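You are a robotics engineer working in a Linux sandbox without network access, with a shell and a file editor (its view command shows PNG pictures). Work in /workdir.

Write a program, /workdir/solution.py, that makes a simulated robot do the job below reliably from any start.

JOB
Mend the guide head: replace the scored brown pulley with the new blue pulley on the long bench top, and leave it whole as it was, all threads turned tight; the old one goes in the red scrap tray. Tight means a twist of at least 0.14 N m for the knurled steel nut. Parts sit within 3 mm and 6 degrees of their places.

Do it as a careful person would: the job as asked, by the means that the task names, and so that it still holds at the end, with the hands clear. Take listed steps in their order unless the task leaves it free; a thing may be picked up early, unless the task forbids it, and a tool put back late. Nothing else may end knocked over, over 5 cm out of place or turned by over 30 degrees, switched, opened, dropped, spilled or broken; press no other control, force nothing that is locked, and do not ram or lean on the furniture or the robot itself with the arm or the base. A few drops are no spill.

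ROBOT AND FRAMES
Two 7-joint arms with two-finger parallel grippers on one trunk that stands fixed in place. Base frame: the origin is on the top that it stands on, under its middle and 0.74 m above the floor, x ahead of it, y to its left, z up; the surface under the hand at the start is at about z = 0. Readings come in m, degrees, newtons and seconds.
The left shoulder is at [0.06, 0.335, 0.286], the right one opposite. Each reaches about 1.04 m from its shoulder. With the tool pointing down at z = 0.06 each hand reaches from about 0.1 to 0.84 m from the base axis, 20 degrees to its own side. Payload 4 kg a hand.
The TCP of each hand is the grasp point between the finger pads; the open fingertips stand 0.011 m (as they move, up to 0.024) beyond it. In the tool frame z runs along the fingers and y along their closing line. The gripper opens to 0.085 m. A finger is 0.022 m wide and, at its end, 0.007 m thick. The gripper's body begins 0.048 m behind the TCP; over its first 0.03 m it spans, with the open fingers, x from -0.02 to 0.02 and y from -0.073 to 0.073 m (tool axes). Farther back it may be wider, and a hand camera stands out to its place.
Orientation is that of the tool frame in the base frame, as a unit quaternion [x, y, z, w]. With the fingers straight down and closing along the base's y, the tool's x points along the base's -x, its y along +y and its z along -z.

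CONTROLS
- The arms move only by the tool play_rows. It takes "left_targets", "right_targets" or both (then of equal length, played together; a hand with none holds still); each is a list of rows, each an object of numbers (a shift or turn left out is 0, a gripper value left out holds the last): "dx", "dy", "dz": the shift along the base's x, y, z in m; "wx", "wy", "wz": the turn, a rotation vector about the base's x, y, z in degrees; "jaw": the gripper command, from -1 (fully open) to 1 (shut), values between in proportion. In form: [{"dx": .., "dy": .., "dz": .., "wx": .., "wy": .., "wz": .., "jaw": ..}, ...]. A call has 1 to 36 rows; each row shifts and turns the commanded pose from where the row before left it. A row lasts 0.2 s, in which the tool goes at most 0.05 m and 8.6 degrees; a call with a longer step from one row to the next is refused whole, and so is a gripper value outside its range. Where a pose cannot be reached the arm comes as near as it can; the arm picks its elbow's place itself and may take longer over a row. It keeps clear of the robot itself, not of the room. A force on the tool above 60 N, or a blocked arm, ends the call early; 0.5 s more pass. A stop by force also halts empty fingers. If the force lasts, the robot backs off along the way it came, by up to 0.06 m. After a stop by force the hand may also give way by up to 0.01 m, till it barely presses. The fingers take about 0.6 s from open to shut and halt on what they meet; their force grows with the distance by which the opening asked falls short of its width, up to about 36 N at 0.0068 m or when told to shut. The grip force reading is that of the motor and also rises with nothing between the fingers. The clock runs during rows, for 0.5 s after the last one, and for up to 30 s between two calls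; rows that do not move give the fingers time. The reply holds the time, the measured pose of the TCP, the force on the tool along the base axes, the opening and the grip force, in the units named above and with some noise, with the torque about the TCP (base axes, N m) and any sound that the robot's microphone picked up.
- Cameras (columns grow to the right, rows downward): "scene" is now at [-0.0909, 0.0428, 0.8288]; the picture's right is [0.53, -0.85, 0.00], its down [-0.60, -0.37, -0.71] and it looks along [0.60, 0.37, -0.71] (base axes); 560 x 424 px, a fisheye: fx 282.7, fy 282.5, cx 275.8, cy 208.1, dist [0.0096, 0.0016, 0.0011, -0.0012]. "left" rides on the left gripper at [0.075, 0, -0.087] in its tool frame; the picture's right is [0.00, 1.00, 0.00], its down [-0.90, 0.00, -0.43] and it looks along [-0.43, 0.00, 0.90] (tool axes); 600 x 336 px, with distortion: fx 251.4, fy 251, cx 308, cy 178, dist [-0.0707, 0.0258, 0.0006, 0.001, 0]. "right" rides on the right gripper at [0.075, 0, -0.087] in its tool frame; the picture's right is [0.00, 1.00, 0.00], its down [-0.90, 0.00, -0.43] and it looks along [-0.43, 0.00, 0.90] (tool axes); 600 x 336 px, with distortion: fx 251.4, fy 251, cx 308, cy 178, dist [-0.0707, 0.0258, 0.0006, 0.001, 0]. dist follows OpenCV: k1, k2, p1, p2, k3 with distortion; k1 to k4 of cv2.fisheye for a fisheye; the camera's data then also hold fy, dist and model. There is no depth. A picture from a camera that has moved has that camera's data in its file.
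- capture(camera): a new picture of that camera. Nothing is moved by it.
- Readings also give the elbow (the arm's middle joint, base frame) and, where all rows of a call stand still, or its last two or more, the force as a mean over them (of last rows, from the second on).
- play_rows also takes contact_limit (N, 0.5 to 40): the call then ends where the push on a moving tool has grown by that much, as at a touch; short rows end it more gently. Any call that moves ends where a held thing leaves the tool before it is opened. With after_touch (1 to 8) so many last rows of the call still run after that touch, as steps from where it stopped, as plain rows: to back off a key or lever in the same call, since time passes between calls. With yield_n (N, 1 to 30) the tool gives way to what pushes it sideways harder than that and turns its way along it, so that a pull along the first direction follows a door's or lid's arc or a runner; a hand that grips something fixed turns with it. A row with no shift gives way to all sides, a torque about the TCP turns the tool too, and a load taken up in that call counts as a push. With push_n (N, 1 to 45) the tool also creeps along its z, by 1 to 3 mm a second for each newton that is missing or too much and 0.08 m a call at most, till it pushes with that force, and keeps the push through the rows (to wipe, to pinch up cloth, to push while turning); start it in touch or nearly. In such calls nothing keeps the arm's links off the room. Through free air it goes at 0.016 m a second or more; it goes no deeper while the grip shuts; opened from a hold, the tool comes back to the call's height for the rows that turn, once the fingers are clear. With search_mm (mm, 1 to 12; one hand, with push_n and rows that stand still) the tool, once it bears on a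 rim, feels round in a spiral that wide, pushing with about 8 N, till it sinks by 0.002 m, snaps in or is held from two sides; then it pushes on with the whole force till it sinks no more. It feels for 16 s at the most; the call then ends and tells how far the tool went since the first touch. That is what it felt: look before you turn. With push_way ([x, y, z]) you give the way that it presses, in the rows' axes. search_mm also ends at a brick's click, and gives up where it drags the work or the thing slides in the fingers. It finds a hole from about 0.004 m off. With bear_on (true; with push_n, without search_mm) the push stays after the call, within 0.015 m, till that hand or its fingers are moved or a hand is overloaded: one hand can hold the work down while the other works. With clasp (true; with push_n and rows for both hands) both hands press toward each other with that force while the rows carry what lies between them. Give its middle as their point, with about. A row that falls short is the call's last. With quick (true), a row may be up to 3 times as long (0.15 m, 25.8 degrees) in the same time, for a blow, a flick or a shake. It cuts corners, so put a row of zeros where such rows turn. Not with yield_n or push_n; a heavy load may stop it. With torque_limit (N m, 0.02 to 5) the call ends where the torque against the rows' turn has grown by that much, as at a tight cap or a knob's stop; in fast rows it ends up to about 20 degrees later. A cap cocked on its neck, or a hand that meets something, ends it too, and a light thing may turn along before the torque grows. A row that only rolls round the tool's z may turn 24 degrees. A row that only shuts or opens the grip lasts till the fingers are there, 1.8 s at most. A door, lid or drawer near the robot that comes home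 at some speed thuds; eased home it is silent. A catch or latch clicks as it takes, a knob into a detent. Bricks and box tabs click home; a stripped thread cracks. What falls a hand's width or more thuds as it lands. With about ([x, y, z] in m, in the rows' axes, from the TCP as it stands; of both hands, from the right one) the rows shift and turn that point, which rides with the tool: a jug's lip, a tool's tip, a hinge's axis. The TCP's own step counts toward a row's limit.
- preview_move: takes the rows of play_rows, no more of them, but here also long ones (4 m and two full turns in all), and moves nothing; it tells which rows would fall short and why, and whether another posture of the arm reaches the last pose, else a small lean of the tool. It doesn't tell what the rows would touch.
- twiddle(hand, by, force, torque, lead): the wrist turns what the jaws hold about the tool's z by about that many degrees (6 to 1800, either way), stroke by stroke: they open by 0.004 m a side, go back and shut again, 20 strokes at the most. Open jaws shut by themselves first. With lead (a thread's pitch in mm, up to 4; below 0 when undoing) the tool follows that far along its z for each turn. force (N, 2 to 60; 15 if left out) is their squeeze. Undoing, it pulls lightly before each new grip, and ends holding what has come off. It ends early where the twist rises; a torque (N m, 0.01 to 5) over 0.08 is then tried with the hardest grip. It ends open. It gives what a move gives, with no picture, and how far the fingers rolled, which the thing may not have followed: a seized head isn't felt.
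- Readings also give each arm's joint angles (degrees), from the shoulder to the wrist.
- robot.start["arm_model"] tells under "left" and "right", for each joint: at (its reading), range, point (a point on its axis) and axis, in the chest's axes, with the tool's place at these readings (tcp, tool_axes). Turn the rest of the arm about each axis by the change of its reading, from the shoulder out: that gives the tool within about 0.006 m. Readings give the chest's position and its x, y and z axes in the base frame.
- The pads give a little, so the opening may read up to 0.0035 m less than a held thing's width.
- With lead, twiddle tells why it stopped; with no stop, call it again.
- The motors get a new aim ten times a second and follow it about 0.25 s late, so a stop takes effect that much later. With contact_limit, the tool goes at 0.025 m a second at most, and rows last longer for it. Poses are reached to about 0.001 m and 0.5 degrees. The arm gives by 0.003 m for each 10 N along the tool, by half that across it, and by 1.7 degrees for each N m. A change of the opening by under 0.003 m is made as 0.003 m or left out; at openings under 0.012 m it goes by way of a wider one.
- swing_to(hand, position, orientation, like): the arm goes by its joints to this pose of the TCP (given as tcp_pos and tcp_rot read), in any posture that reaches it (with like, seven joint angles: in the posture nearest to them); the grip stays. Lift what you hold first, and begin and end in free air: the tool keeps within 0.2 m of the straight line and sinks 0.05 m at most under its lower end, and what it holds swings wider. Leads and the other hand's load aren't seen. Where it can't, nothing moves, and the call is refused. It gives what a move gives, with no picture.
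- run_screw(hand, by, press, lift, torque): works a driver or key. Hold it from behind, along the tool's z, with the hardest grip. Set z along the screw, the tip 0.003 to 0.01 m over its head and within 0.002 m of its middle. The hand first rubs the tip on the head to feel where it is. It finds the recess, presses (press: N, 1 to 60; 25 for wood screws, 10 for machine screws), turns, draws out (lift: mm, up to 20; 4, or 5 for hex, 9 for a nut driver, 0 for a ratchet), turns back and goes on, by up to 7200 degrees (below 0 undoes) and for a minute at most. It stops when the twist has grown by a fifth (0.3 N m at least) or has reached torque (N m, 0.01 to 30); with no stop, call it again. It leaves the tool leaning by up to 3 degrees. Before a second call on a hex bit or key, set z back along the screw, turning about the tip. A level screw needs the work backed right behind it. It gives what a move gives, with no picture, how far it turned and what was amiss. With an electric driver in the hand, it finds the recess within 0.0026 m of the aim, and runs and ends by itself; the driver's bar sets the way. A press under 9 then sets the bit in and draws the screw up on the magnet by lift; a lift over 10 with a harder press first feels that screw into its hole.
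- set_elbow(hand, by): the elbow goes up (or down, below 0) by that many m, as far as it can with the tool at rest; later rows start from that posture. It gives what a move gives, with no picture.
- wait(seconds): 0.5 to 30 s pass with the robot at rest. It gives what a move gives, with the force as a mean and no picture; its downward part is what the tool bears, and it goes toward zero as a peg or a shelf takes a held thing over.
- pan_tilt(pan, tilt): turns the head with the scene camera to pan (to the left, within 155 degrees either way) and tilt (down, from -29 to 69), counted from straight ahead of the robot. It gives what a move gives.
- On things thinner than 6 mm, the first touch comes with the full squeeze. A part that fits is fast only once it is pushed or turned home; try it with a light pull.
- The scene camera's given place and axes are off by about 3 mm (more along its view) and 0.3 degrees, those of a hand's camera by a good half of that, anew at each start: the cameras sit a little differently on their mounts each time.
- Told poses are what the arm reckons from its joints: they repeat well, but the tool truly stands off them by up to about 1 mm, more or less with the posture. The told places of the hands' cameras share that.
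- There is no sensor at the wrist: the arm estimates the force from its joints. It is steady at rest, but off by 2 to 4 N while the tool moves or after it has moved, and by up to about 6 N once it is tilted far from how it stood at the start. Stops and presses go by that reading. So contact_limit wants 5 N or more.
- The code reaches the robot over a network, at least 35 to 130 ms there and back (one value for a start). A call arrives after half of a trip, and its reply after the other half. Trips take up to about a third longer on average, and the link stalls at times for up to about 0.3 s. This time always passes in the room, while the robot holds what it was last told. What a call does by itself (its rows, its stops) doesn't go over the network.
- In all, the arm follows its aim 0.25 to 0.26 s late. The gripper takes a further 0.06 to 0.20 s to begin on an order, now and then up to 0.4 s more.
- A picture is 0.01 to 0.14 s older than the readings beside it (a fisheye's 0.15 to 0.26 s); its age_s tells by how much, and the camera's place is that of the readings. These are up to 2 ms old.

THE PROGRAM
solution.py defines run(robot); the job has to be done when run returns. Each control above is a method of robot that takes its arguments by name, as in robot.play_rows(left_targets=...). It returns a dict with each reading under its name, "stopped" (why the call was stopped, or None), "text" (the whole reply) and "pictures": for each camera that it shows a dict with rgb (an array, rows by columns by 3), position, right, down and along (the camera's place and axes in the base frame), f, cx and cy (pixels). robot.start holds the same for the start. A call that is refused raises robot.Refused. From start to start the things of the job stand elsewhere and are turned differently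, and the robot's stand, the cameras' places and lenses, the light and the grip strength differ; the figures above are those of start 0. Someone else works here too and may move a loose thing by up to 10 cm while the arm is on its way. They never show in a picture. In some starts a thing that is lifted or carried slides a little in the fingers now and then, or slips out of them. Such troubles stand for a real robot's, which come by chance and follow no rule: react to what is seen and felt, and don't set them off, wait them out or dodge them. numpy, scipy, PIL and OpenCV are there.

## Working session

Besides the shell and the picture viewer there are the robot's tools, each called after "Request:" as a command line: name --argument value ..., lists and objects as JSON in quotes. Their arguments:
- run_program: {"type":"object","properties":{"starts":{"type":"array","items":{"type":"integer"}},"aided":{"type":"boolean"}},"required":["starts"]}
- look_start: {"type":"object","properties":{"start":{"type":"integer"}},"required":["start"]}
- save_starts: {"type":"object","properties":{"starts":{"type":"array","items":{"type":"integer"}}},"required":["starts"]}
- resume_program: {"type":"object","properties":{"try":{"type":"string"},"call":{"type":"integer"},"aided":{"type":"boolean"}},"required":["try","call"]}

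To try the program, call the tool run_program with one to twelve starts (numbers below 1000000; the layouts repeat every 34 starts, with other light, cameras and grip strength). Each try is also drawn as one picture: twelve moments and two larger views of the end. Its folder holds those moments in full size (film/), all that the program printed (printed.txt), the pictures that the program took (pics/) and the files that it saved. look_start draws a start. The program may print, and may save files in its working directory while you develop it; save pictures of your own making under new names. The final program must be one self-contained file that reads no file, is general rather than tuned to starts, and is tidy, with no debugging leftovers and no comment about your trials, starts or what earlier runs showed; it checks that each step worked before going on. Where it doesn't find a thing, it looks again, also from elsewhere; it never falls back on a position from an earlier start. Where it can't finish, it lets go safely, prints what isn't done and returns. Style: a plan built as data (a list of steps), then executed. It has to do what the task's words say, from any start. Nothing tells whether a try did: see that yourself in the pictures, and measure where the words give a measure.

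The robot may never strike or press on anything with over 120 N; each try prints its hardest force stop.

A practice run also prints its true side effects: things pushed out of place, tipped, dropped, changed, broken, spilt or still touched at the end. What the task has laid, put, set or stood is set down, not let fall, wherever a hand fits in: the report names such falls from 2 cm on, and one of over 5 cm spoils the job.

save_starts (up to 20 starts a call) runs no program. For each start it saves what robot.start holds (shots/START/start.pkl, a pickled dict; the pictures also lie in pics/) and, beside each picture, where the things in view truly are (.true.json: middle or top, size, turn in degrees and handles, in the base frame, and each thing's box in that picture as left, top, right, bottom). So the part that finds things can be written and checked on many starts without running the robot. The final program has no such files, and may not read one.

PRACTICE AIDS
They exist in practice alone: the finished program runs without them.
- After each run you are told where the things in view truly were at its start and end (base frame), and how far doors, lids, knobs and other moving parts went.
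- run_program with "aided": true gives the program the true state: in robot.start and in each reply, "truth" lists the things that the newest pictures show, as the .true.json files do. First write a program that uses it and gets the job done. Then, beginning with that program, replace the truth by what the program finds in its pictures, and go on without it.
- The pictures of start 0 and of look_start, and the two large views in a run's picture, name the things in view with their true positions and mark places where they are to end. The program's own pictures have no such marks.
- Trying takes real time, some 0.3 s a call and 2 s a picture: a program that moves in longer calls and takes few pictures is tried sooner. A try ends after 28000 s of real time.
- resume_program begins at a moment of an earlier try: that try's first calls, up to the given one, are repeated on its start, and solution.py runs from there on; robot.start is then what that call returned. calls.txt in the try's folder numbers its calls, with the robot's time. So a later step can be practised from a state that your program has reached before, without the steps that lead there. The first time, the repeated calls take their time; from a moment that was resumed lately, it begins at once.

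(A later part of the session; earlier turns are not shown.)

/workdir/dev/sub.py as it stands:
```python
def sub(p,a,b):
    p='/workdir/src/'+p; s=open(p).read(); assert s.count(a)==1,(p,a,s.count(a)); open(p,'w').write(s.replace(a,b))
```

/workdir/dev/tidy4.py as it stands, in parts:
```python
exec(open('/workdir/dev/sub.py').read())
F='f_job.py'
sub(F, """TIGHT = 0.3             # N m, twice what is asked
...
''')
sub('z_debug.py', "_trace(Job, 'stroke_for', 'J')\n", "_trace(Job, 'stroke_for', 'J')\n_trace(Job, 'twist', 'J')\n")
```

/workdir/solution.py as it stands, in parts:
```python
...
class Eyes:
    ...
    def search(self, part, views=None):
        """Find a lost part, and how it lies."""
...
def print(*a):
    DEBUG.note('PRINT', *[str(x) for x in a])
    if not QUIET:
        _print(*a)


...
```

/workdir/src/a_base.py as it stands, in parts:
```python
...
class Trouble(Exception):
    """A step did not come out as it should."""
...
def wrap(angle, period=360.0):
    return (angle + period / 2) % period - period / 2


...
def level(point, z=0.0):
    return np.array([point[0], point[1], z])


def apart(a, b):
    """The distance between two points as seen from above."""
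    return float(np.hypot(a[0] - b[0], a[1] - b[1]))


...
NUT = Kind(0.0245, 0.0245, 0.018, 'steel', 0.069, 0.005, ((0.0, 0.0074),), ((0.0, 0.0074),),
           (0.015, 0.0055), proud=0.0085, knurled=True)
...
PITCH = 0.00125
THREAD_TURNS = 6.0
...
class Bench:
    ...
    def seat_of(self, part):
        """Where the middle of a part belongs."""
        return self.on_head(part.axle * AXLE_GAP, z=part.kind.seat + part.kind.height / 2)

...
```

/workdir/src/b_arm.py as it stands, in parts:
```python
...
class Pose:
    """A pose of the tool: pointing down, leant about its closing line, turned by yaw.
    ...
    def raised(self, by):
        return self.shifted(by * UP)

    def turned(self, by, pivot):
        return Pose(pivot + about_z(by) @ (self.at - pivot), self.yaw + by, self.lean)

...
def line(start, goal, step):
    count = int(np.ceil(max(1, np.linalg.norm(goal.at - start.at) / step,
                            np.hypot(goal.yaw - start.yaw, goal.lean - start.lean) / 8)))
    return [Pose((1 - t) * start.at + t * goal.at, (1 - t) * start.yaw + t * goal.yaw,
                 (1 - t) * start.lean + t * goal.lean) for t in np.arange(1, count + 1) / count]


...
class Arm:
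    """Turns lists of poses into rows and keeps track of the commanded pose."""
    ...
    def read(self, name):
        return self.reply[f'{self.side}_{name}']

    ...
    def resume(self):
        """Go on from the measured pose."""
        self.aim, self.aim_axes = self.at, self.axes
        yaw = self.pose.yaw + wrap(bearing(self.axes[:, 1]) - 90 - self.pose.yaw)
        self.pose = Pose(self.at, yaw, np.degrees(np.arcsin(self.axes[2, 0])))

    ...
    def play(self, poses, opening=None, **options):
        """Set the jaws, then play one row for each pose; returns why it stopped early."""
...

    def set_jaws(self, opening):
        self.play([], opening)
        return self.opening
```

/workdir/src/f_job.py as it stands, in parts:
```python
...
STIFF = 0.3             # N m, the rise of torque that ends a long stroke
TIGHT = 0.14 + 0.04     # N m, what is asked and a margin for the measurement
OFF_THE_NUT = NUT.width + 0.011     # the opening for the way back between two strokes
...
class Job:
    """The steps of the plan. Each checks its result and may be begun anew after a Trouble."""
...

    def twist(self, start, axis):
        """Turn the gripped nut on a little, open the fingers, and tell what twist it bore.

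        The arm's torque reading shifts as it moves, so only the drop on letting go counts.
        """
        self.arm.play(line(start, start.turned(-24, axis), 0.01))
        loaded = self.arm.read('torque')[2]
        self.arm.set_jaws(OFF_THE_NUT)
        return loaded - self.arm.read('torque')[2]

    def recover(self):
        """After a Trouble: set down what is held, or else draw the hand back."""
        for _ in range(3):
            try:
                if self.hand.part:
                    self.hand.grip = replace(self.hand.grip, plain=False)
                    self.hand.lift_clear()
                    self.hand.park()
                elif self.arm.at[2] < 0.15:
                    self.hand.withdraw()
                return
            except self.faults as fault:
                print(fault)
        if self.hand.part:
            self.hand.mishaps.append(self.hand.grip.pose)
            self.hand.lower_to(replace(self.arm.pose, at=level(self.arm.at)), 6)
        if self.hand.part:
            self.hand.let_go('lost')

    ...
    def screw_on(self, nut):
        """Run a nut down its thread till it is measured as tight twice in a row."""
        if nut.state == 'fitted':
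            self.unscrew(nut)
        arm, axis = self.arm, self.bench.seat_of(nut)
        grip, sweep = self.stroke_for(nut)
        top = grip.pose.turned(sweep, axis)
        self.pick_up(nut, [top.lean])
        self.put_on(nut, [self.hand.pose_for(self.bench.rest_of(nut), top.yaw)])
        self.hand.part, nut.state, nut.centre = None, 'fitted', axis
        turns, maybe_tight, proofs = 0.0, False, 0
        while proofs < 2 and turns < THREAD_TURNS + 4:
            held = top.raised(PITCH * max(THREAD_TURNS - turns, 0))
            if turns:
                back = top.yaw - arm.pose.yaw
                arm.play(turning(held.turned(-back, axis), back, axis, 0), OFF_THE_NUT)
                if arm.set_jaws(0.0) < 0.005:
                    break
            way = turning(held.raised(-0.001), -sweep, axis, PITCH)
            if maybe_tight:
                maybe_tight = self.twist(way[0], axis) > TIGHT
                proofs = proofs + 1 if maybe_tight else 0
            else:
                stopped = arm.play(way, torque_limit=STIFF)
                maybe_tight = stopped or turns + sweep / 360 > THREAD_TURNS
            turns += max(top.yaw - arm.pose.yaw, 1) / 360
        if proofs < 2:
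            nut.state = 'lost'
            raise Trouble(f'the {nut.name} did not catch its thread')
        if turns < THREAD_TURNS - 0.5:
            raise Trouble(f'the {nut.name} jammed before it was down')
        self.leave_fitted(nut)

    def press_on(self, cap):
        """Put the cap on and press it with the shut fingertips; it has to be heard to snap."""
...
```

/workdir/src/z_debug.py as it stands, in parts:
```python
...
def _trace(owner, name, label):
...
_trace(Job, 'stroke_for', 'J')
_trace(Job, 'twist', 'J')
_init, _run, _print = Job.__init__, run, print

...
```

```bash
cd /workdir; grep -E ' 88[0-9]\.| 89[0-9]\.' runs/036_start188/calls.txt
cat > dev/x_nuttest2.py <<'E'


def turning(start, by, axis, lead, step=23):
    count = int(np.ceil(abs(by) / step))
    return [start.turned(angle, axis).raised(lead * angle / 360) for angle in np.linspace(0, by, count + 1)]


def run(robot):
    arm = Arm(robot, 'left')
    axis = np.array([0.3441, 0.4286, 0.0])
    def nut():
        T = robot.capture(camera='left')['truth']
        T = T['things'] if isinstance(T, dict) else T
        t = min((t for t in T if 'nut' in t['name']), key=lambda t: apart(t['centre'], axis))
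        return t['yaw'], t['centre'][2]
    tz = lambda: arm.read('torque')[2]
    y0 = arm.pose.yaw + wrap(-60 - arm.pose.yaw)
    print(arm.pose.yaw, nut())
    top = Pose(level(axis, 0.098), y0)
    OPEN = NUT.width + 0.011
    def stroke(by, step, **o):
        arm.play(line(arm.pose, top, 0.01), OPEN)
        arm.set_jaws(0.0)
        t0, n0 = tz(), nut()
        way = turning(top.raised(-0.001), -by, axis, PITCH, step)
        st = arm.play(way, **o)
        t1, h, fz, y = tz(), re.findall('heard.*', arm.reply['text']), arm.read('force')[2], arm.pose.yaw
        n1 = nut()
        arm.set_jaws(OPEN)
        t3 = tz()
        print(by, step, o, 'to', round(y - y0), 'stopped' if st else '', 'Tz', t0, t1, 'open', t3, 'diff', round(t1 - t3, 2), 'Fz', fz, 'nut', n0, n1, nut(), h)
    stroke(140, 23, torque_limit=0.3)
    stroke(30, 8, torque_limit=0.3)
    stroke(24, 8)
    stroke(24, 8)
    stroke(24, 8)
    stroke(140, 23, torque_limit=0.3)
    stroke(24, 8)
    stroke(48, 8)
    stroke(30, 8, torque_limit=0.3)
    stroke(48, 8)
    stroke(30, 2, torque_limit=0.3)
    stroke(140, 23)
    stroke(30, 2, torque_limit=0.2)
    stroke(30, 2)
    for tq in (0.14, 0.2, 0.3, 0.5):
        arm.play(line(arm.pose, top, 0.01), OPEN)
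        arm.reply = robot.twiddle(hand='left', by=60, force=60, torque=tq, lead=1.25)
        arm.resume()
        print('twiddle', tq, arm.reply['stopped'], [l for l in arm.reply['text'].split('\n') if not l.startswith(('left_', 'right_', 'chest', 'head'))][:6], nut())
E
cat src/a_base.py src/b_arm.py dev/x_nuttest2.py > solution.py
```

```text
379 882.0 s play_rows
380 883.0 s play_rows
381 885.5 s play_rows
382 888.6 s play_rows
383 889.6 s play_rows
384 891.2 s play_rows
385 893.1 s play_rows
386 894.3 s play_rows
387 895.4 s play_rows
388 896.5 s play_rows
389 897.9 s play_rows
390 898.8 s play_rows
391 899.9 s play_rows
```

Request:
resume_program --try "036_start188" --call 382 --aided true

```text
start 188: the program ran to its end; ended at 1016 s after 111 calls; force stops 0; side effects: none; picture: runs/037_start188/film.png
truly, at the start (base frame, m): blue pulley middle [0.344, 0.429, 0.039], turned -135.0 degrees; blue pulley middle [0.184, 0.243, 0.009], turned -101.0 degrees; brass spacer middle [0.297, 0.382, 0.054], turned -135.0 degrees; blue pulley middle [0.25, 0.335, 0.039], turned -135.0 degrees; brass spacer middle [0.25, 0.335, 0.054], turned -135.0 degrees; black bridge bar middle [0.297, 0.382, 0.065], turned -135.0 degrees; knurled steel nut middle [0.344, 0.429, 0.078], turned -135.0 degrees; knurled steel nut middle [0.25, 0.335, 0.078], turned -135.0 degrees; yellow axle cap middle [0.297, 0.382, 0.077], turned -135.0 degrees; scored brown pulley middle [0.297, 0.382, 0.039], turned -135.0 degrees; head scrap top [0.509, 0.537, 0.004], turned -135.0 degrees; red scrap tray middle [0.509, 0.537, 0.018], turned -135.0 degrees; leaflet middle [0.55, 0.292, 0.133], turned -145.0 degrees
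truly, at the end (base frame, m): blue pulley middle [0.344, 0.429, 0.039], turned -135.0 degrees; blue pulley middle [0.297, 0.382, 0.039], turned -131.0 degrees; blue pulley middle [0.25, 0.335, 0.039], turned -135.0 degrees; brass spacer middle [0.25, 0.335, 0.054], turned -135.0 degrees; black bridge bar middle [0.298, 0.382, 0.065], turned -135.0 degrees; knurled steel nut middle [0.344, 0.429, 0.078], turned -43.0 degrees; knurled steel nut middle [0.25, 0.335, 0.078], turned -90.0 degrees; yellow axle cap middle [0.368, 0.339, 0.008], turned -75.0 degrees; scored brown pulley middle [0.509, 0.538, 0.013], turned -75.0 degrees; head scrap top [0.509, 0.537, 0.004], turned -135.0 degrees; red scrap tray middle [0.509, 0.537, 0.018], turned -135.0 degrees; leaflet middle [0.55, 0.292, 0.133], turned -145.0 degrees
-59.90210775721185 (16.0, 0.079)
140 23 {'torque_limit': 0.3} to -54 stopped Tz -0.18 -0.29 open -0.1 diff -0.19 Fz 1.2 nut (16.0, 0.079) (-39.0, 0.078) (-39.0, 0.078) []
30 8 {'torque_limit': 0.3} to -9 stopped Tz -0.06 -0.41 open -0.17 diff -0.24 Fz 2.1 nut (-39.0, 0.078) (-39.0, 0.078) (-39.0, 0.078) []
24 8 {} to -24  Tz 0.02 -0.1 open -0.07 diff -0.03 Fz 1.4 nut (-39.0, 0.078) (-43.0, 0.078) (-43.0, 0.078) []
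24 8 {} to -24  Tz -0.05 -0.2 open -0.13 diff -0.07 Fz 3.4 nut (-43.0, 0.078) (-43.0, 0.078) (-43.0, 0.078) []
24 8 {} to -24  Tz -0.05 -0.04 open -0.11 diff 0.07 Fz 3.6 nut (-43.0, 0.078) (-43.0, 0.078) (-43.0, 0.078) []
140 23 {'torque_limit': 0.3} to -2 stopped Tz 0.0 -0.04 open -0.02 diff -0.02 Fz 0.3 nut (-43.0, 0.078) (-40.0, 0.078) (-40.0, 0.078) []
24 8 {} to -24  Tz -0.05 -0.02 open -0.09 diff 0.07 Fz 3.8 nut (-40.0, 0.078) (-43.0, 0.078) (-43.0, 0.078) []
48 8 {} to -48  Tz -0.29 0.0 open -0.12 diff 0.12 Fz 1.0 nut (-43.0, 0.078) (-43.0, 0.078) (-43.0, 0.078) []
30 8 {'torque_limit': 0.3} to -1 stopped Tz -0.09 -0.16 open -0.12 diff -0.04 Fz 1.5 nut (-43.0, 0.078) (-43.0, 0.078) (-43.0, 0.078) []
48 8 {} to -48  Tz -0.08 0.17 open 0.05 diff 0.12 Fz 0.9 nut (-43.0, 0.078) (-43.0, 0.078) (-43.0, 0.078) []
30 2 {'torque_limit': 0.3} to -1 stopped Tz -0.07 -0.2 open -0.13 diff -0.07 Fz 2.1 nut (-43.0, 0.078) (-43.0, 0.078) (-43.0, 0.078) []
140 23 {} to -140  Tz -0.09 0.08 open -0.14 diff 0.22 Fz 3.9 nut (-43.0, 0.078) (-43.0, 0.078) (-43.0, 0.078) []
30 2 {'torque_limit': 0.2} to 0 stopped Tz -0.02 -0.16 open -0.13 diff -0.03 Fz 1.2 nut (-43.0, 0.078) (-43.0, 0.078) (-43.0, 0.078) []
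30 2 {} to -30  Tz -0.11 0.32 open 0.07 diff 0.25 Fz 4.2 nut (-43.0, 0.078) (-43.0, 0.078) (-43.0, 0.078) []
twiddle 0.14 the twist at the wrist rose to the torque asked for ['t: 980.7', 'fingers rolled: 0.0', 'strokes: 2', 'stopped: the twist at the wrist rose to the torque asked for'] (-43.0, 0.078)
twiddle 0.2 the twist at the wrist rose to the torque asked for ['t: 994.3', 'fingers rolled: 0.0', 'strokes: 2', 'stopped: the twist at the wrist rose to the torque asked for'] (-43.0, 0.078)
twiddle 0.3 the twist at the wrist rose to the torque asked for ['t: 1008.0', 'fingers rolled: 1.0', 'strokes: 2', 'stopped: the twist at the wrist rose to the torque asked for'] (-43.0, 0.078)
twiddle 0.5 None ['t: 1016.3', 'fingers rolled: 60.0', 'strokes: 1'] (-43.0, 0.078)
```

```bash
cd /workdir; python3 - <<'E'
import re,glob,numpy as np
g=[]
for f in sorted(glob.glob('runs/0[123]*_start*/log.txt')):
    gf=[float(m[1]) for l in open(f) if (m:=re.search(r' w 0.02[45]\d* ([\d.]+) j',l))]
    if len(gf)>30: g.append((round(np.median(gf),1),f.split('/')[1]))
g.sort(); print(g[:12], g[-4:], len(g))
leans={}
for f in sorted(glob.glob('runs/03*_start*/log.txt')):
    for l in open(f):
        if 'J stroke_for' in l:
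            m=re.search(r' l(-?\d+)',l); s=re.search(r'(\d+)\.0\)',l)
            k=(m and m[1], s and s[1]); leans[k]=leans.get(k,0)+1
print(leans)
E
grep -h 'J stroke_for' runs/036_start188/log.txt | head -3
python3 - <<'E'
s=open('/workdir/dev/x_nuttest2.py').read()
s=s[:s.index("    stroke(140, 23, torque_limit=0.3)\n    stroke(30, 8")]
s+='''    def tw(by, tq, y=-30):
        arm.play(line(arm.pose, top.turned(y, axis), 0.01), OPEN)
        t, n0, p0 = arm.reply['t'], nut(), arm.pose
        arm.reply = robot.twiddle(hand='left', by=by, force=60, torque=tq, lead=1.25)
        arm.resume()
        print('twiddle', by, tq, round(arm.reply['t'] - t, 1), [l for l in arm.reply['text'].split('\\n') if not l.startswith(('t:', 'left_', 'right_', 'chest', 'head'))][:6], n0, nut(), 'yaw', round(arm.pose.yaw - p0.yaw, 1), (arm.at - p0.at).round(4), arm.opening)
    def undo(by):
        low = top.turned(-by, axis)
        arm.play(line(arm.pose, low, 0.01), OPEN)
        arm.set_jaws(0.0)
        arm.play(turning(low, by, axis, PITCH, 8))
        print('undo', by, nut())
    undo(140)
    for y in (0, -30, -60, -90):
        tw(20, 0.16, y)
        tw(20, 0.2, y)
    for tq in (0.09, 0.09, 0.12, 0.14, 0.17, 0.2, 0.25, 0.3, 0.35):
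        tw(30, tq)
    stroke(30, 8)
    undo(20)
    for tq in (0.14, 0.14, 0.2, 0.2):
        tw(30, tq)
    stroke(30, 8)
    for k in range(4):
        tw(10 + 5 * k, 0.2, -20 * k)
'''
open('/workdir/dev/x_nuttest3.py','w').write(s)
E
cat src/a_base.py src/b_arm.py dev/x_nuttest3.py > solution.py
```

```text
[(np.float64(31.8), '027_start134'), (np.float64(31.8), '028_start134'), (np.float64(31.8), '029_start134'), (np.float64(32.7), '033_start170'), (np.float64(32.8), '020_start107'), (np.float64(32.8), '033_start166'), (np.float64(32.8), '034_start175'), (np.float64(32.8), '034_start179'), (np.float64(32.9), '015_start9'), (np.float64(32.9), '020_start111'), (np.float64(33.8), '015_start12'), (np.float64(33.8), '015_start18')] [(np.float64(44.8), '028_start2'), (np.float64(44.8), '032_start154'), (np.float64(44.8), '036_start182'), (np.float64(45.0), '015_start10')] 114
{('0', None): 171, ('-10', None): 6}
 J stroke_for <far nut fitted [0.3441, 0.4286, 0.078] t0> -> G([0.3441, 0.4286, 0.098] y-200 l0) w0.024 rest0 tilt0.0 True 140.0 cpu0.1
 J stroke_for <near nut fitted [0.2509, 0.3352, 0.078] t0> -> G([0.2528, 0.3329, 0.0995] y-230 l-10) w0.024 rest-10 tilt0.0 True 100.0 cpu0.0
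 J stroke_for <near nut loose [0.4673, 0.4101, 0.009] t0> -> G([0.2528, 0.3329, 0.0995] y-230 l-10) w0.024 rest-10 tilt0.0 True 100.0 cpu0.0
```

Request:
resume_program --try "036_start188" --call 382 --aided true

```text
start 188: the program ran to its end; ended at 1207 s after 123 calls; force stops 0; side effects: none; picture: runs/038_start188/film.png
truly, at the start (base frame, m): blue pulley middle [0.344, 0.429, 0.039], turned -135.0 degrees; blue pulley middle [0.184, 0.243, 0.009], turned -101.0 degrees; brass spacer middle [0.297, 0.382, 0.054], turned -135.0 degrees; blue pulley middle [0.25, 0.335, 0.039], turned -135.0 degrees; brass spacer middle [0.25, 0.335, 0.054], turned -135.0 degrees; black bridge bar middle [0.297, 0.382, 0.065], turned -135.0 degrees; knurled steel nut middle [0.344, 0.429, 0.078], turned -135.0 degrees; knurled steel nut middle [0.25, 0.335, 0.078], turned -135.0 degrees; yellow axle cap middle [0.297, 0.382, 0.077], turned -135.0 degrees; scored brown pulley middle [0.297, 0.382, 0.039], turned -135.0 degrees; head scrap top [0.509, 0.537, 0.004], turned -135.0 degrees; red scrap tray middle [0.509, 0.537, 0.018], turned -135.0 degrees; leaflet middle [0.55, 0.292, 0.133], turned -145.0 degrees
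truly, at the end (base frame, m): blue pulley middle [0.344, 0.429, 0.039], turned -135.0 degrees; blue pulley middle [0.297, 0.382, 0.039], turned -131.0 degrees; blue pulley middle [0.25, 0.335, 0.039], turned -135.0 degrees; brass spacer middle [0.25, 0.335, 0.054], turned -135.0 degrees; black bridge bar middle [0.298, 0.382, 0.065], turned -135.0 degrees; knurled steel nut middle [0.344, 0.429, 0.078], turned -43.0 degrees; knurled steel nut middle [0.25, 0.335, 0.078], turned -90.0 degrees; yellow axle cap middle [0.368, 0.339, 0.008], turned -75.0 degrees; scored brown pulley middle [0.509, 0.538, 0.013], turned -75.0 degrees; head scrap top [0.509, 0.537, 0.004], turned -135.0 degrees; red scrap tray middle [0.509, 0.537, 0.018], turned -135.0 degrees; leaflet middle [0.55, 0.292, 0.133], turned -145.0 degrees
wist at the wrist rose to the torque asked for'] (-43.0, 0.078) (-43.0, 0.078) yaw -1.0 [-0.0003  0.0001 -0.0006] 0.0365
twiddle 30 0.25 12.4 ['fingers rolled: 1.0', 'strokes: 2', 'stopped: the twist at the wrist rose to the torque asked for'] (-43.0, 0.078) (-43.0, 0.078) yaw -1.5 [-0.0005  0.0005  0.0002] 0.0365
twiddle 30 0.3 12.7 ['fingers rolled: 1.0', 'strokes: 2', 'stopped: the twist at the wrist rose to the torque asked for'] (-43.0, 0.078) (-43.0, 0.078) yaw -1.8 [-0.0005  0.0003 -0.0001] 0.0365
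twiddle 30 0.35 13.4 ['fingers rolled: 1.0', 'strokes: 2', 'stopped: the twist at the wrist rose to the torque asked for'] (-43.0, 0.078) (-43.0, 0.078) yaw -3.1 [-0.0005 -0.0001 -0.0002] 0.0365
30 8 {} to -30  Tz 0.05 0.31 open 0.06 diff 0.25 Fz 0.9 nut (-43.0, 0.078) (-43.0, 0.078) (-43.0, 0.078) []
undo 20 (-23.0, 0.079)
twiddle 30 0.14 13.0 ['fingers rolled: 2.0', 'strokes: 2', 'stopped: the twist at the wrist rose to the torque asked for'] (-23.0, 0.079) (-27.0, 0.078) yaw -9.1 [-0.0003  0.0003  0.    ] 0.0372
twiddle 30 0.14 12.8 ['fingers rolled: 2.0', 'strokes: 2', 'stopped: the twist at the wrist rose to the torque asked for'] (-27.0, 0.078) (-31.0, 0.078) yaw -3.1 [-0.0004  0.0002  0.0001] 0.0377
twiddle 30 0.2 12.8 ['fingers rolled: 1.0', 'strokes: 2', 'stopped: the twist at the wrist rose to the torque asked for'] (-31.0, 0.078) (-39.0, 0.078) yaw -5.2 [-0.0004  0.0003  0.0001] 0.0377
twiddle 30 0.2 12.8 ['fingers rolled: 1.0', 'strokes: 2', 'stopped: the twist at the wrist rose to the torque asked for'] (-39.0, 0.078) (-43.0, 0.078) yaw -3.8 [-0.0004  0.0004  0.    ] 0.0377
30 8 {} to -30  Tz 0.07 0.2 open -0.05 diff 0.25 Fz 0.5 nut (-43.0, 0.078) (-43.0, 0.078) (-43.0, 0.078) []
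twiddle 10 0.2 12.7 ['fingers rolled: 0.0', 'strokes: 2', 'stopped: the twist at the wrist rose to the torque asked for'] (-43.0, 0.078) (-43.0, 0.078) yaw -0.3 [-0.0003 -0.0001  0.0003] 0.0365
twiddle 15 0.2 13.0 ['fingers rolled: 1.0', 'strokes: 2', 'stopped: the twist at the wrist rose to the torque asked for'] (-43.0, 0.078) (-42.0, 0.078) yaw -7.1 [-0.0003  0.0001 -0.0002] 0.0372
twiddle 20 0.2 13.7 ['fingers rolled: 12.0', 'strokes: 2', 'stopped: the twist at the wrist rose to the torque asked for'] (-42.0, 0.078) (-38.0, 0.078) yaw -11.8 [-0.0003 -0.0001 -0.0004] 0.0372
twiddle 25 0.2 12.5 ['fingers rolled: 1.0', 'strokes: 2', 'stopped: the twist at the wrist rose to the torque asked for'] (-38.0, 0.078) (-43.0, 0.078) yaw -2.6 [-0.0001  0.     -0.0001] 0.0372
```

```bash
cd /workdir; cut -c1-220 runs/038_start188/printed.txt | sed 's/the twist at the wrist rose to the torque asked for/ROSE/'
```

```text
-59.90210775721185 (16.0, 0.079)
undo 140 (156.0, 0.079)
twiddle 20 0.16 5.0 ['fingers rolled: 20.0', 'strokes: 1'] (156.0, 0.079) (136.0, 0.079) yaw -20.2 [-0.0005  0.0001  0.0002] 0.0377
twiddle 20 0.2 5.2 ['fingers rolled: 20.0', 'strokes: 1'] (136.0, 0.079) (116.0, 0.079) yaw -20.1 [ 0.0004 -0.0003 -0.0002] 0.036
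twiddle 20 0.16 5.2 ['fingers rolled: 20.0', 'strokes: 1'] (116.0, 0.079) (96.0, 0.079) yaw -20.0 [ 0.      0.0005 -0.0001] 0.0377
twiddle 20 0.2 5.3 ['fingers rolled: 20.0', 'strokes: 1'] (96.0, 0.079) (77.0, 0.079) yaw -20.0 [-0.0004 -0.0007  0.    ] 0.0377
twiddle 20 0.16 4.9 ['fingers rolled: 20.0', 'strokes: 1'] (77.0, 0.079) (57.0, 0.079) yaw -19.9 [ 0.0005  0.0006 -0.0002] 0.0365
twiddle 20 0.2 5.3 ['fingers rolled: 20.0', 'strokes: 1'] (57.0, 0.079) (37.0, 0.079) yaw -19.9 [-0.0003 -0.0001 -0.0002] 0.0377
twiddle 20 0.16 5.4 ['fingers rolled: 20.0', 'strokes: 1'] (37.0, 0.079) (17.0, 0.079) yaw -20.1 [-0.0001 -0.0002  0.0004] 0.0377
twiddle 20 0.2 5.0 ['fingers rolled: 20.0', 'strokes: 1'] (17.0, 0.079) (-3.0, 0.079) yaw -19.9 [ 0.0004 -0.0003 -0.0005] 0.0372
twiddle 30 0.09 13.2 ['fingers rolled: 11.0', 'strokes: 2', 'stopped: ROSE'] (-3.0, 0.079) (-26.0, 0.078) yaw -21.1 [-0.0001  0.0008  0.0004] 0.0377
twiddle 30 0.09 12.6 ['fingers rolled: 0.0', 'strokes: 2', 'stopped: ROSE'] (-26.0, 0.078) (-27.0, 0.078) yaw -1.0 [-0.0001  0.0002 -0.0002] 0.0377
twiddle 30 0.12 12.6 ['fingers rolled: 1.0', 'strokes: 2', 'stopped: ROSE'] (-27.0, 0.078) (-30.0, 0.078) yaw -1.9 [-0.0001  0.0003 -0.0003] 0.0377
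twiddle 30 0.14 12.6 ['fingers rolled: 1.0', 'strokes: 2', 'stopped: ROSE'] (-30.0, 0.078) (-33.0, 0.078) yaw -1.6 [-0.0003  0.0001 -0.0003] 0.0377
twiddle 30 0.17 12.7 ['fingers rolled: 1.0', 'strokes: 2', 'stopped: ROSE'] (-33.0, 0.078) (-43.0, 0.078) yaw -2.4 [-0.0003 -0.0001 -0.0004] 0.0372
twiddle 30 0.2 12.3 ['fingers rolled: 0.0', 'strokes: 2', 'stopped: ROSE'] (-43.0, 0.078) (-43.0, 0.078) yaw -1.0 [-0.0003  0.0001 -0.0006] 0.0365
twiddle 30 0.25 12.4 ['fingers rolled: 1.0', 'strokes: 2', 'stopped: ROSE'] (-43.0, 0.078) (-43.0, 0.078) yaw -1.5 [-0.0005  0.0005  0.0002] 0.0365
twiddle 30 0.3 12.7 ['fingers rolled: 1.0', 'strokes: 2', 'stopped: ROSE'] (-43.0, 0.078) (-43.0, 0.078) yaw -1.8 [-0.0005  0.0003 -0.0001] 0.0365
twiddle 30 0.35 13.4 ['fingers rolled: 1.0', 'strokes: 2', 'stopped: ROSE'] (-43.0, 0.078) (-43.0, 0.078) yaw -3.1 [-0.0005 -0.0001 -0.0002] 0.0365
30 8 {} to -30  Tz 0.05 0.31 open 0.06 diff 0.25 Fz 0.9 nut (-43.0, 0.078) (-43.0, 0.078) (-43.0, 0.078) []
undo 20 (-23.0, 0.079)
twiddle 30 0.14 13.0 ['fingers rolled: 2.0', 'strokes: 2', 'stopped: ROSE'] (-23.0, 0.079) (-27.0, 0.078) yaw -9.1 [-0.0003  0.0003  0.    ] 0.0372
twiddle 30 0.14 12.8 ['fingers rolled: 2.0', 'strokes: 2', 'stopped: ROSE'] (-27.0, 0.078) (-31.0, 0.078) yaw -3.1 [-0.0004  0.0002  0.0001] 0.0377
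twiddle 30 0.2 12.8 ['fingers rolled: 1.0', 'strokes: 2', 'stopped: ROSE'] (-31.0, 0.078) (-39.0, 0.078) yaw -5.2 [-0.0004  0.0003  0.0001] 0.0377
twiddle 30 0.2 12.8 ['fingers rolled: 1.0', 'strokes: 2', 'stopped: ROSE'] (-39.0, 0.078) (-43.0, 0.078) yaw -3.8 [-0.0004  0.0004  0.    ] 0.0377
30 8 {} to -30  Tz 0.07 0.2 open -0.05 diff 0.25 Fz 0.5 nut (-43.0, 0.078) (-43.0, 0.078) (-43.0, 0.078) []
twiddle 10 0.2 12.7 ['fingers rolled: 0.0', 'strokes: 2', 'stopped: ROSE'] (-43.0, 0.078) (-43.0, 0.078) yaw -0.3 [-0.0003 -0.0001  0.0003] 0.0365
twiddle 15 0.2 13.0 ['fingers rolled: 1.0', 'strokes: 2', 'stopped: ROSE'] (-43.0, 0.078) (-42.0, 0.078) yaw -7.1 [-0.0003  0.0001 -0.0002] 0.0372
twiddle 20 0.2 13.7 ['fingers rolled: 12.0', 'strokes: 2', 'stopped: ROSE'] (-42.0, 0.078) (-38.0, 0.078) yaw -11.8 [-0.0003 -0.0001 -0.0004] 0.0372
twiddle 25 0.2 12.5 ['fingers rolled: 1.0', 'strokes: 2', 'stopped: ROSE'] (-38.0, 0.078) (-43.0, 0.078) yaw -2.6 [-0.0001  0.     -0.0001] 0.0372
```

```bash
cd /workdir; cat > dev/tidy5.py <<'E'
exec(open('/workdir/dev/sub.py').read())
F='f_job.py'
s=open('/workdir/src/f_job.py').read()
a=s.index("    def twist(self, start, axis):"); b=s.index("    def recover(self):")
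sub(F, s[a:b], '''    def regrip(self, nut, pose):
        """Open the fingers a little, turn them back round a nut to this pose, and shut them."""
        axis, back = self.bench.seat_of(nut), pose.yaw - self.arm.pose.yaw
        self.arm.play(turning(pose.turned(-back, axis), back, axis, 0), OFF_THE_NUT)
        if self.arm.set_jaws(0.0) < 0.005:
            nut.state = 'lost'
            raise Trouble(f'the {nut.name} is no longer on its axle')

''')
a=s.index("        turns, maybe_tight, proofs = 0.0"); b=s.index("        if turns < THREAD_TURNS - 0.5:")
sub(F, s[a:b], '''        turns, tight = 0.0, False
        while not tight:
            if turns > THREAD_TURNS + 4:
                raise Trouble(f'the {nut.name} does not get tight')
            held = top.raised(PITCH * max(THREAD_TURNS - turns, 0))
            if turns:
                self.regrip(nut, held)
            stopped = arm.play(turning(held.raised(-0.001), -sweep, axis, PITCH), torque_limit=STIFF)
            turns += max(top.yaw - arm.pose.yaw, 10) / 360
            if stopped or turns > THREAD_TURNS:
                self.regrip(nut, held.turned(-20, axis))
                tight = arm.meets_twist(TIGHT)
''')
sub(F, '''            raise Trouble(f'the {nut.name} jammed before it was down')
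''', '''            raise Trouble(f'the {nut.name} jammed before it was down')
        self.regrip(nut, top)       # a stop may turn the nut back a little, so end without one
        arm.play(turning(top, -40, axis, 0))
''')
sub(F, '''"""Run a nut down its thread till it is measured as tight twice in a row."""''',
       '''"""Run a nut down its thread, stroke by stroke, till it is measured as tight."""''')
sub('b_arm.py', '''    def set_jaws(self, opening):
''', '''    def meets_twist(self, torque):
        """Whether the gripped thread bears this torque when it is done up; the jaws end open."""
        self.reply = self.robot.twiddle(hand=self.side, by=10, force=60, torque=torque,
                                        lead=1000 * PITCH)
        self.resume()
        return 'rose to the torque asked' in (self.reply['stopped'] or '')

    def set_jaws(self, opening):
''')
sub('z_debug.py', "_trace(Job, 'twist', 'J')\n", "_trace(Arm, 'meets_twist', 'J')\n")
E
python3 dev/tidy5.py; awk 'length>100 {print FILENAME": "$0}' src/[a-f]*.py; cat src/z_debug.py; sed -n '/def withdraw/,/^    def [a-z_]*(self[^)]*):$/p' src/d_hand.py | head -40; sed -n '/def check(/,/def search(/p' src/e_eyes.py | head -70
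```

```text
src/f_job.py:             stopped = arm.play(turning(held.raised(-0.001), -sweep, axis, PITCH), torque_limit=STIFF)


# ---------------------------------------------------------------------------- development log
import pickle as _pickle, sys as _sys, time as _time


def _fmt(w):
    if isinstance(w, Part):
        return f'<{w.name} {w.state} {_fmt(w.centre)} t{w.tilt:.0f}>'
    if isinstance(w, Pose):
        return f'({_fmt(w.at)} y{w.yaw:.0f} l{w.lean:.0f})'
    if isinstance(w, Grip):
        return f'G{_fmt(w.pose)} w{w.width:.3f} rest{w.rest:.0f} tilt{w.tilt} {w.plain}'
    if isinstance(w, Reading):
        return f'R{_fmt(w.centre)} axis{_fmt(w.axes[:, 2].round(2))} share{w.share:.2f} ev{w.evidence:.1f}'
    if isinstance(w, Solid):
        return f'S{_fmt(w.foot)} L{w.length:.3f} yaw{bearing(w.axes[:, 0]):.1f}'
    if isinstance(w, (np.ndarray, float)):
        return str(np.round(w, 4).tolist())
    if isinstance(w, tuple):
        return ' '.join(_fmt(x) for x in w)
    if isinstance(w, (str, int, bool, np.bool_, Exception)) or w is None:
        return str(w)
    return '.'


class _Debug:
    def __init__(self):
        self.lines, self.pics, self.calls, self.job, self.truth = [], [], 0, None, None

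    def note(self, *words):
        self.lines.append(' '.join(_fmt(w) for w in words))

    def picture(self, reply):
        f, names = _sys._getframe(2), []
        while f:
            if f.f_code.co_name not in ('traced', 'look', '<listcomp>', 'run', 'carry_out', 'call'):
                names.append(f.f_code.co_name)
            f = f.f_back
        tag = '/'.join(names[:3][::-1])
        bench = self.job.bench
        state = {p.name: (p.state, None if p.centre is None else p.centre.copy(), p.axes.copy()) for p in bench.parts.values()}
        state['_'] = dict(centre=bench.centre, axes=bench.axes, tray=bench.tray and vars(bench.tray), leaflet=bench.leaflet and vars(bench.leaflet),
                          mount=self.job.eyes.mount.copy(), opening=self.job.arm.opening)
        self.pics.append((self.calls, tag, {k: v for k, v in reply.items() if k not in ('pictures', 'arm_model', 'text')}, state))
        T = reply.get('truth')
        self.truth = T['things'] if isinstance(T, dict) else T
        self.note('   PIC', self.calls, tag)

    def compare(self, part):
        word = {'old pulley': 'brown', 'new pulley': 'blue'}.get(part.name, part.name.split()[-1])
        T = [t for t in self.truth or [] if word in t['name'] and 'centre' in t]
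        if T and part.centre is not None:
            t = min(T, key=lambda t: np.linalg.norm(t['centre'] - part.centre))
            self.note('  TRUE', part.name, 'err mm', ((part.centre - t['centre']) * 1e3).round(1), 'tilt', t['tilt'], 'est', round(part.tilt))

    def save(self):
        open('log.txt', 'w').write('\n'.join(self.lines) + '\n')
        _pickle.dump(self.pics, open('pics.pkl', 'wb'))


DEBUG = _Debug()
QUIET = "_drop" in globals()


class _Spy:
    def __init__(self, robot):
        self._robot, self.start, self.Refused = robot, robot.start, robot.Refused

    def __getattr__(self, name):
        def call(**k):
            DEBUG.calls += 1
            r = getattr(self._robot, name)(**k)
            if name == 'preview_move':
                if 'short' in r['text']:
                    DEBUG.note('  ', DEBUG.calls, 'preview', r['text'].split('(', 1)[-1][:60])
            elif name == 'capture':
                DEBUG.picture(r)
            else:
                known = ('t:', 'left_', 'right_', 'chest', 'head pan', 'right joints', 'left joints', 'truth')
                extra = [l[:130] for l in r['text'].split('\n') if not l.startswith(known)]
                a = Rotation.from_quat(r['left_tcp_rot']).as_matrix()
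                opts = {x: y for x, y in k.items() if 'targets' not in x}
                n = len(k.get('left_targets', []))
                DEBUG.note('  ', DEBUG.calls, f"t{r['t']} n{n}", str(r['left_tcp_pos']), f"y{bearing(a[:, 1]) - 90:.1f} l{np.degrees(np.arcsin(a[2, 0])):.1f}",
                           'F', str(r['left_force']), 'Tz', r['left_torque'][2], 'w', r['left_width'], r['left_gripper_force'],
                           'j', str([round(x) for x in r['left_joint angles']]), 'el', r['left_elbow'][2], f"sag{Pose(np.array(r['left_tcp_pos']), bearing(a[:, 1]) - 90, np.degrees(np.arcsin(a[2, 0]))).elbow[2] - r['left_elbow'][2]:.2f}", '' if name == 'play_rows' else name, str(opts or ''), str(extra or ''))
            return r
        return call


def _trace(owner, name, label):
    inner = owner[name] if isinstance(owner, dict) else getattr(owner, name)

    def traced(*a, **k):
        t = _time.process_time()
        shown = tuple(x for x in a if isinstance(x, (Part, Pose, Grip, str)))
        if label == 'STEP':
            DEBUG.note('STEP', a[1].__name__, a[2])
            return inner(*a, **k)
        try:
            r = inner(*a, **k)
        except Trouble as e:
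            if not getattr(e, 'noted', False):
                e.noted = True
                DEBUG.note('TROUBLE', name, e)
            raise
        DEBUG.note(' ' + label, name, _fmt(tuple(x for x in a if isinstance(x, (Part, Pose, Grip, str)))), '->', r, f'cpu{_time.process_time() - t:.1f}')
        if name in ('search', 'check'):
            DEBUG.compare(a[1])
        return r
    if isinstance(owner, dict):
        owner[name] = traced
    else:
        setattr(owner, name, traced)


for _n in ('find_head', 'measure_head', 'find_leaflet', 'find_tray', 'identify'):
    _trace(globals(), _n, 'V')
_trace(globals(), 'carry_out', 'STEP')
for _n in ('search', 'check'):
    _trace(Eyes, _n, 'E')
for _n in ('reach_for', 'approach', 'lower_to', 'close_on', 'check_hold'):
    if _n != 'check_hold':
        _trace(Hand, _n, 'H')
_trace(Job, 'stroke_for', 'J')
_trace(Arm, 'meets_twist', 'J')
_init, _run, _print = Job.__init__, run, print


def print(*a):
    DEBUG.note('PRINT', *[str(x) for x in a])
    if not QUIET:
        _print(*a)


def _new_init(self, robot):
    _init(self, robot)
    DEBUG.job = self


Job.__init__ = _new_init


def run(robot):
    try:
        _run(_Spy(robot))
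    except BaseException:
        import traceback
        DEBUG.note(traceback.format_exc())
        _print(traceback.format_exc()[-700:])
    finally:
        DEBUG.save()
    def withdraw(self):
        pose = self.arm.pose
        opening = self.arm.opening + PLAY * (self.arm.read('gripper_force') > 10)
        self.arm.play(line(pose, pose.raised(HOVER), 0.015), opening)
        self.arm.settle()

    def parking_poses(self):
    def check(self, part, radius=0.006):
        """Measure a part from where the hand is; tells whether it is about where it was."""
        reading = read_again(part, self.look(), self.bench.everything(part), radius)
        if reading.credible:
            part.centre, part.axes = reading.centre, reading.axes
        return reading.credible

    def likely_places(self, kind, views, middle, radius):
        """Where a lost part may be: first on the open bench, then among the other things."""
        bench = self.bench
        solids, parts = bench.everything(), bench.those('fitted', 'loose', 'scrapped')
        heights = kind.height * 0.8 + np.arange(0, 0.09, 0.012)
        alike = bench.solids_of(part for part in parts if part.kind.colour == kind.colour)
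        return (candidates(views, kind, middle, radius, heights[:1], solids,
                           bench.frame() + bench.solids_of(parts)),
                candidates(views, kind, middle, radius, heights, solids, alike))

    def examine(self, part, place):
        """Look closely at a place; tells whether the part lies there, and notes how."""
        bench, kind = self.bench, part.kind
        views = self.look_round(place, 0.22 if kind.oblong else 0.18, 3)
        if len(views) < 2:
            return False
        twins = bench.solids_of(other for other in bench.those('loose')
                                if other.kind.colour == kind.colour)
        for near in self.likely_places(kind, views, place, 0.02 + kind.length / 2)[1][:3]:
            found = identify(part, views, near, bench)
            if found and found.gap_to(twins) > -OVERLAP:
                for shoved in bench.those('loose'):
                    shoved.state = 'loose' if found.gap_to(shoved.solids) > -OVERLAP else 'lost'
                part.state, part.centre, part.axes = 'loose', found.centre, found.axes
                if kind.reversible and part.tilt > 90:
                    part.axes = part.axes * [1, -1, -1]
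                return True
        return False

    def search(self, part, views=None):
```

```bash
cd /workdir; python3 - <<'E'
exec(open('/workdir/dev/sub.py').read())
sub('f_job.py', """            stopped = arm.play(turning(held.raised(-0.001), -sweep, axis, PITCH), torque_limit=STIFF)
""", """            way = turning(held.raised(-0.001), -sweep, axis, PITCH)
            stopped = arm.play(way, torque_limit=STIFF)
""")
E
cat dev/build.sh; cat src/z_debug.py > src/z_probe.py; cat >> src/z_probe.py <<'E'


_leave = Job.leave_fitted


def _probe(self, part):
    if part.kind is NUT:
        arm, axis = self.arm, self.bench.seat_of(part)
        def yaw():
            T = arm.robot._robot.capture(camera='left')['truth']
            T = T['things'] if isinstance(T, dict) else T
            t = min((t for t in T if 'nut' in t['name']), key=lambda t: apart(t['centre'], axis))
            return t['yaw'], t['centre'][2]
        top = arm.pose.turned(40, axis)
        arm.set_jaws(OFF_THE_NUT)
        a = yaw()
        self.regrip(part, top)
        arm.play(line(top, top.turned(-40, axis), 0.01) + [top.turned(-40, axis)] * 2)
        arm.set_jaws(OFF_THE_NUT)
        b = yaw()
        self.regrip(part, top)
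        print('PROBE', part.name, a, b, 'grip', arm.read('gripper_force'), 'bears 0.25:', arm.meets_twist(0.25), yaw())
    _leave(self, part)


Job.leave_fitted = _probe
E
dev/build.sh z_probe.py; python3 -c "import ast;ast.parse(open('solution.py').read())"; awk 'length>100 {print FILENAME": "$0}' src/[a-f]*.py
```

```text
#!/bin/bash
# build.sh [extra files] -> solution.py
cd /workdir/src; cat a_base.py b_arm.py c_view.py c_sight.py d_hand.py e_eyes.py f_job.py "$@" > ../solution.py; python3 -c "import ast;ast.parse(open('/workdir/solution.py').read())"
```

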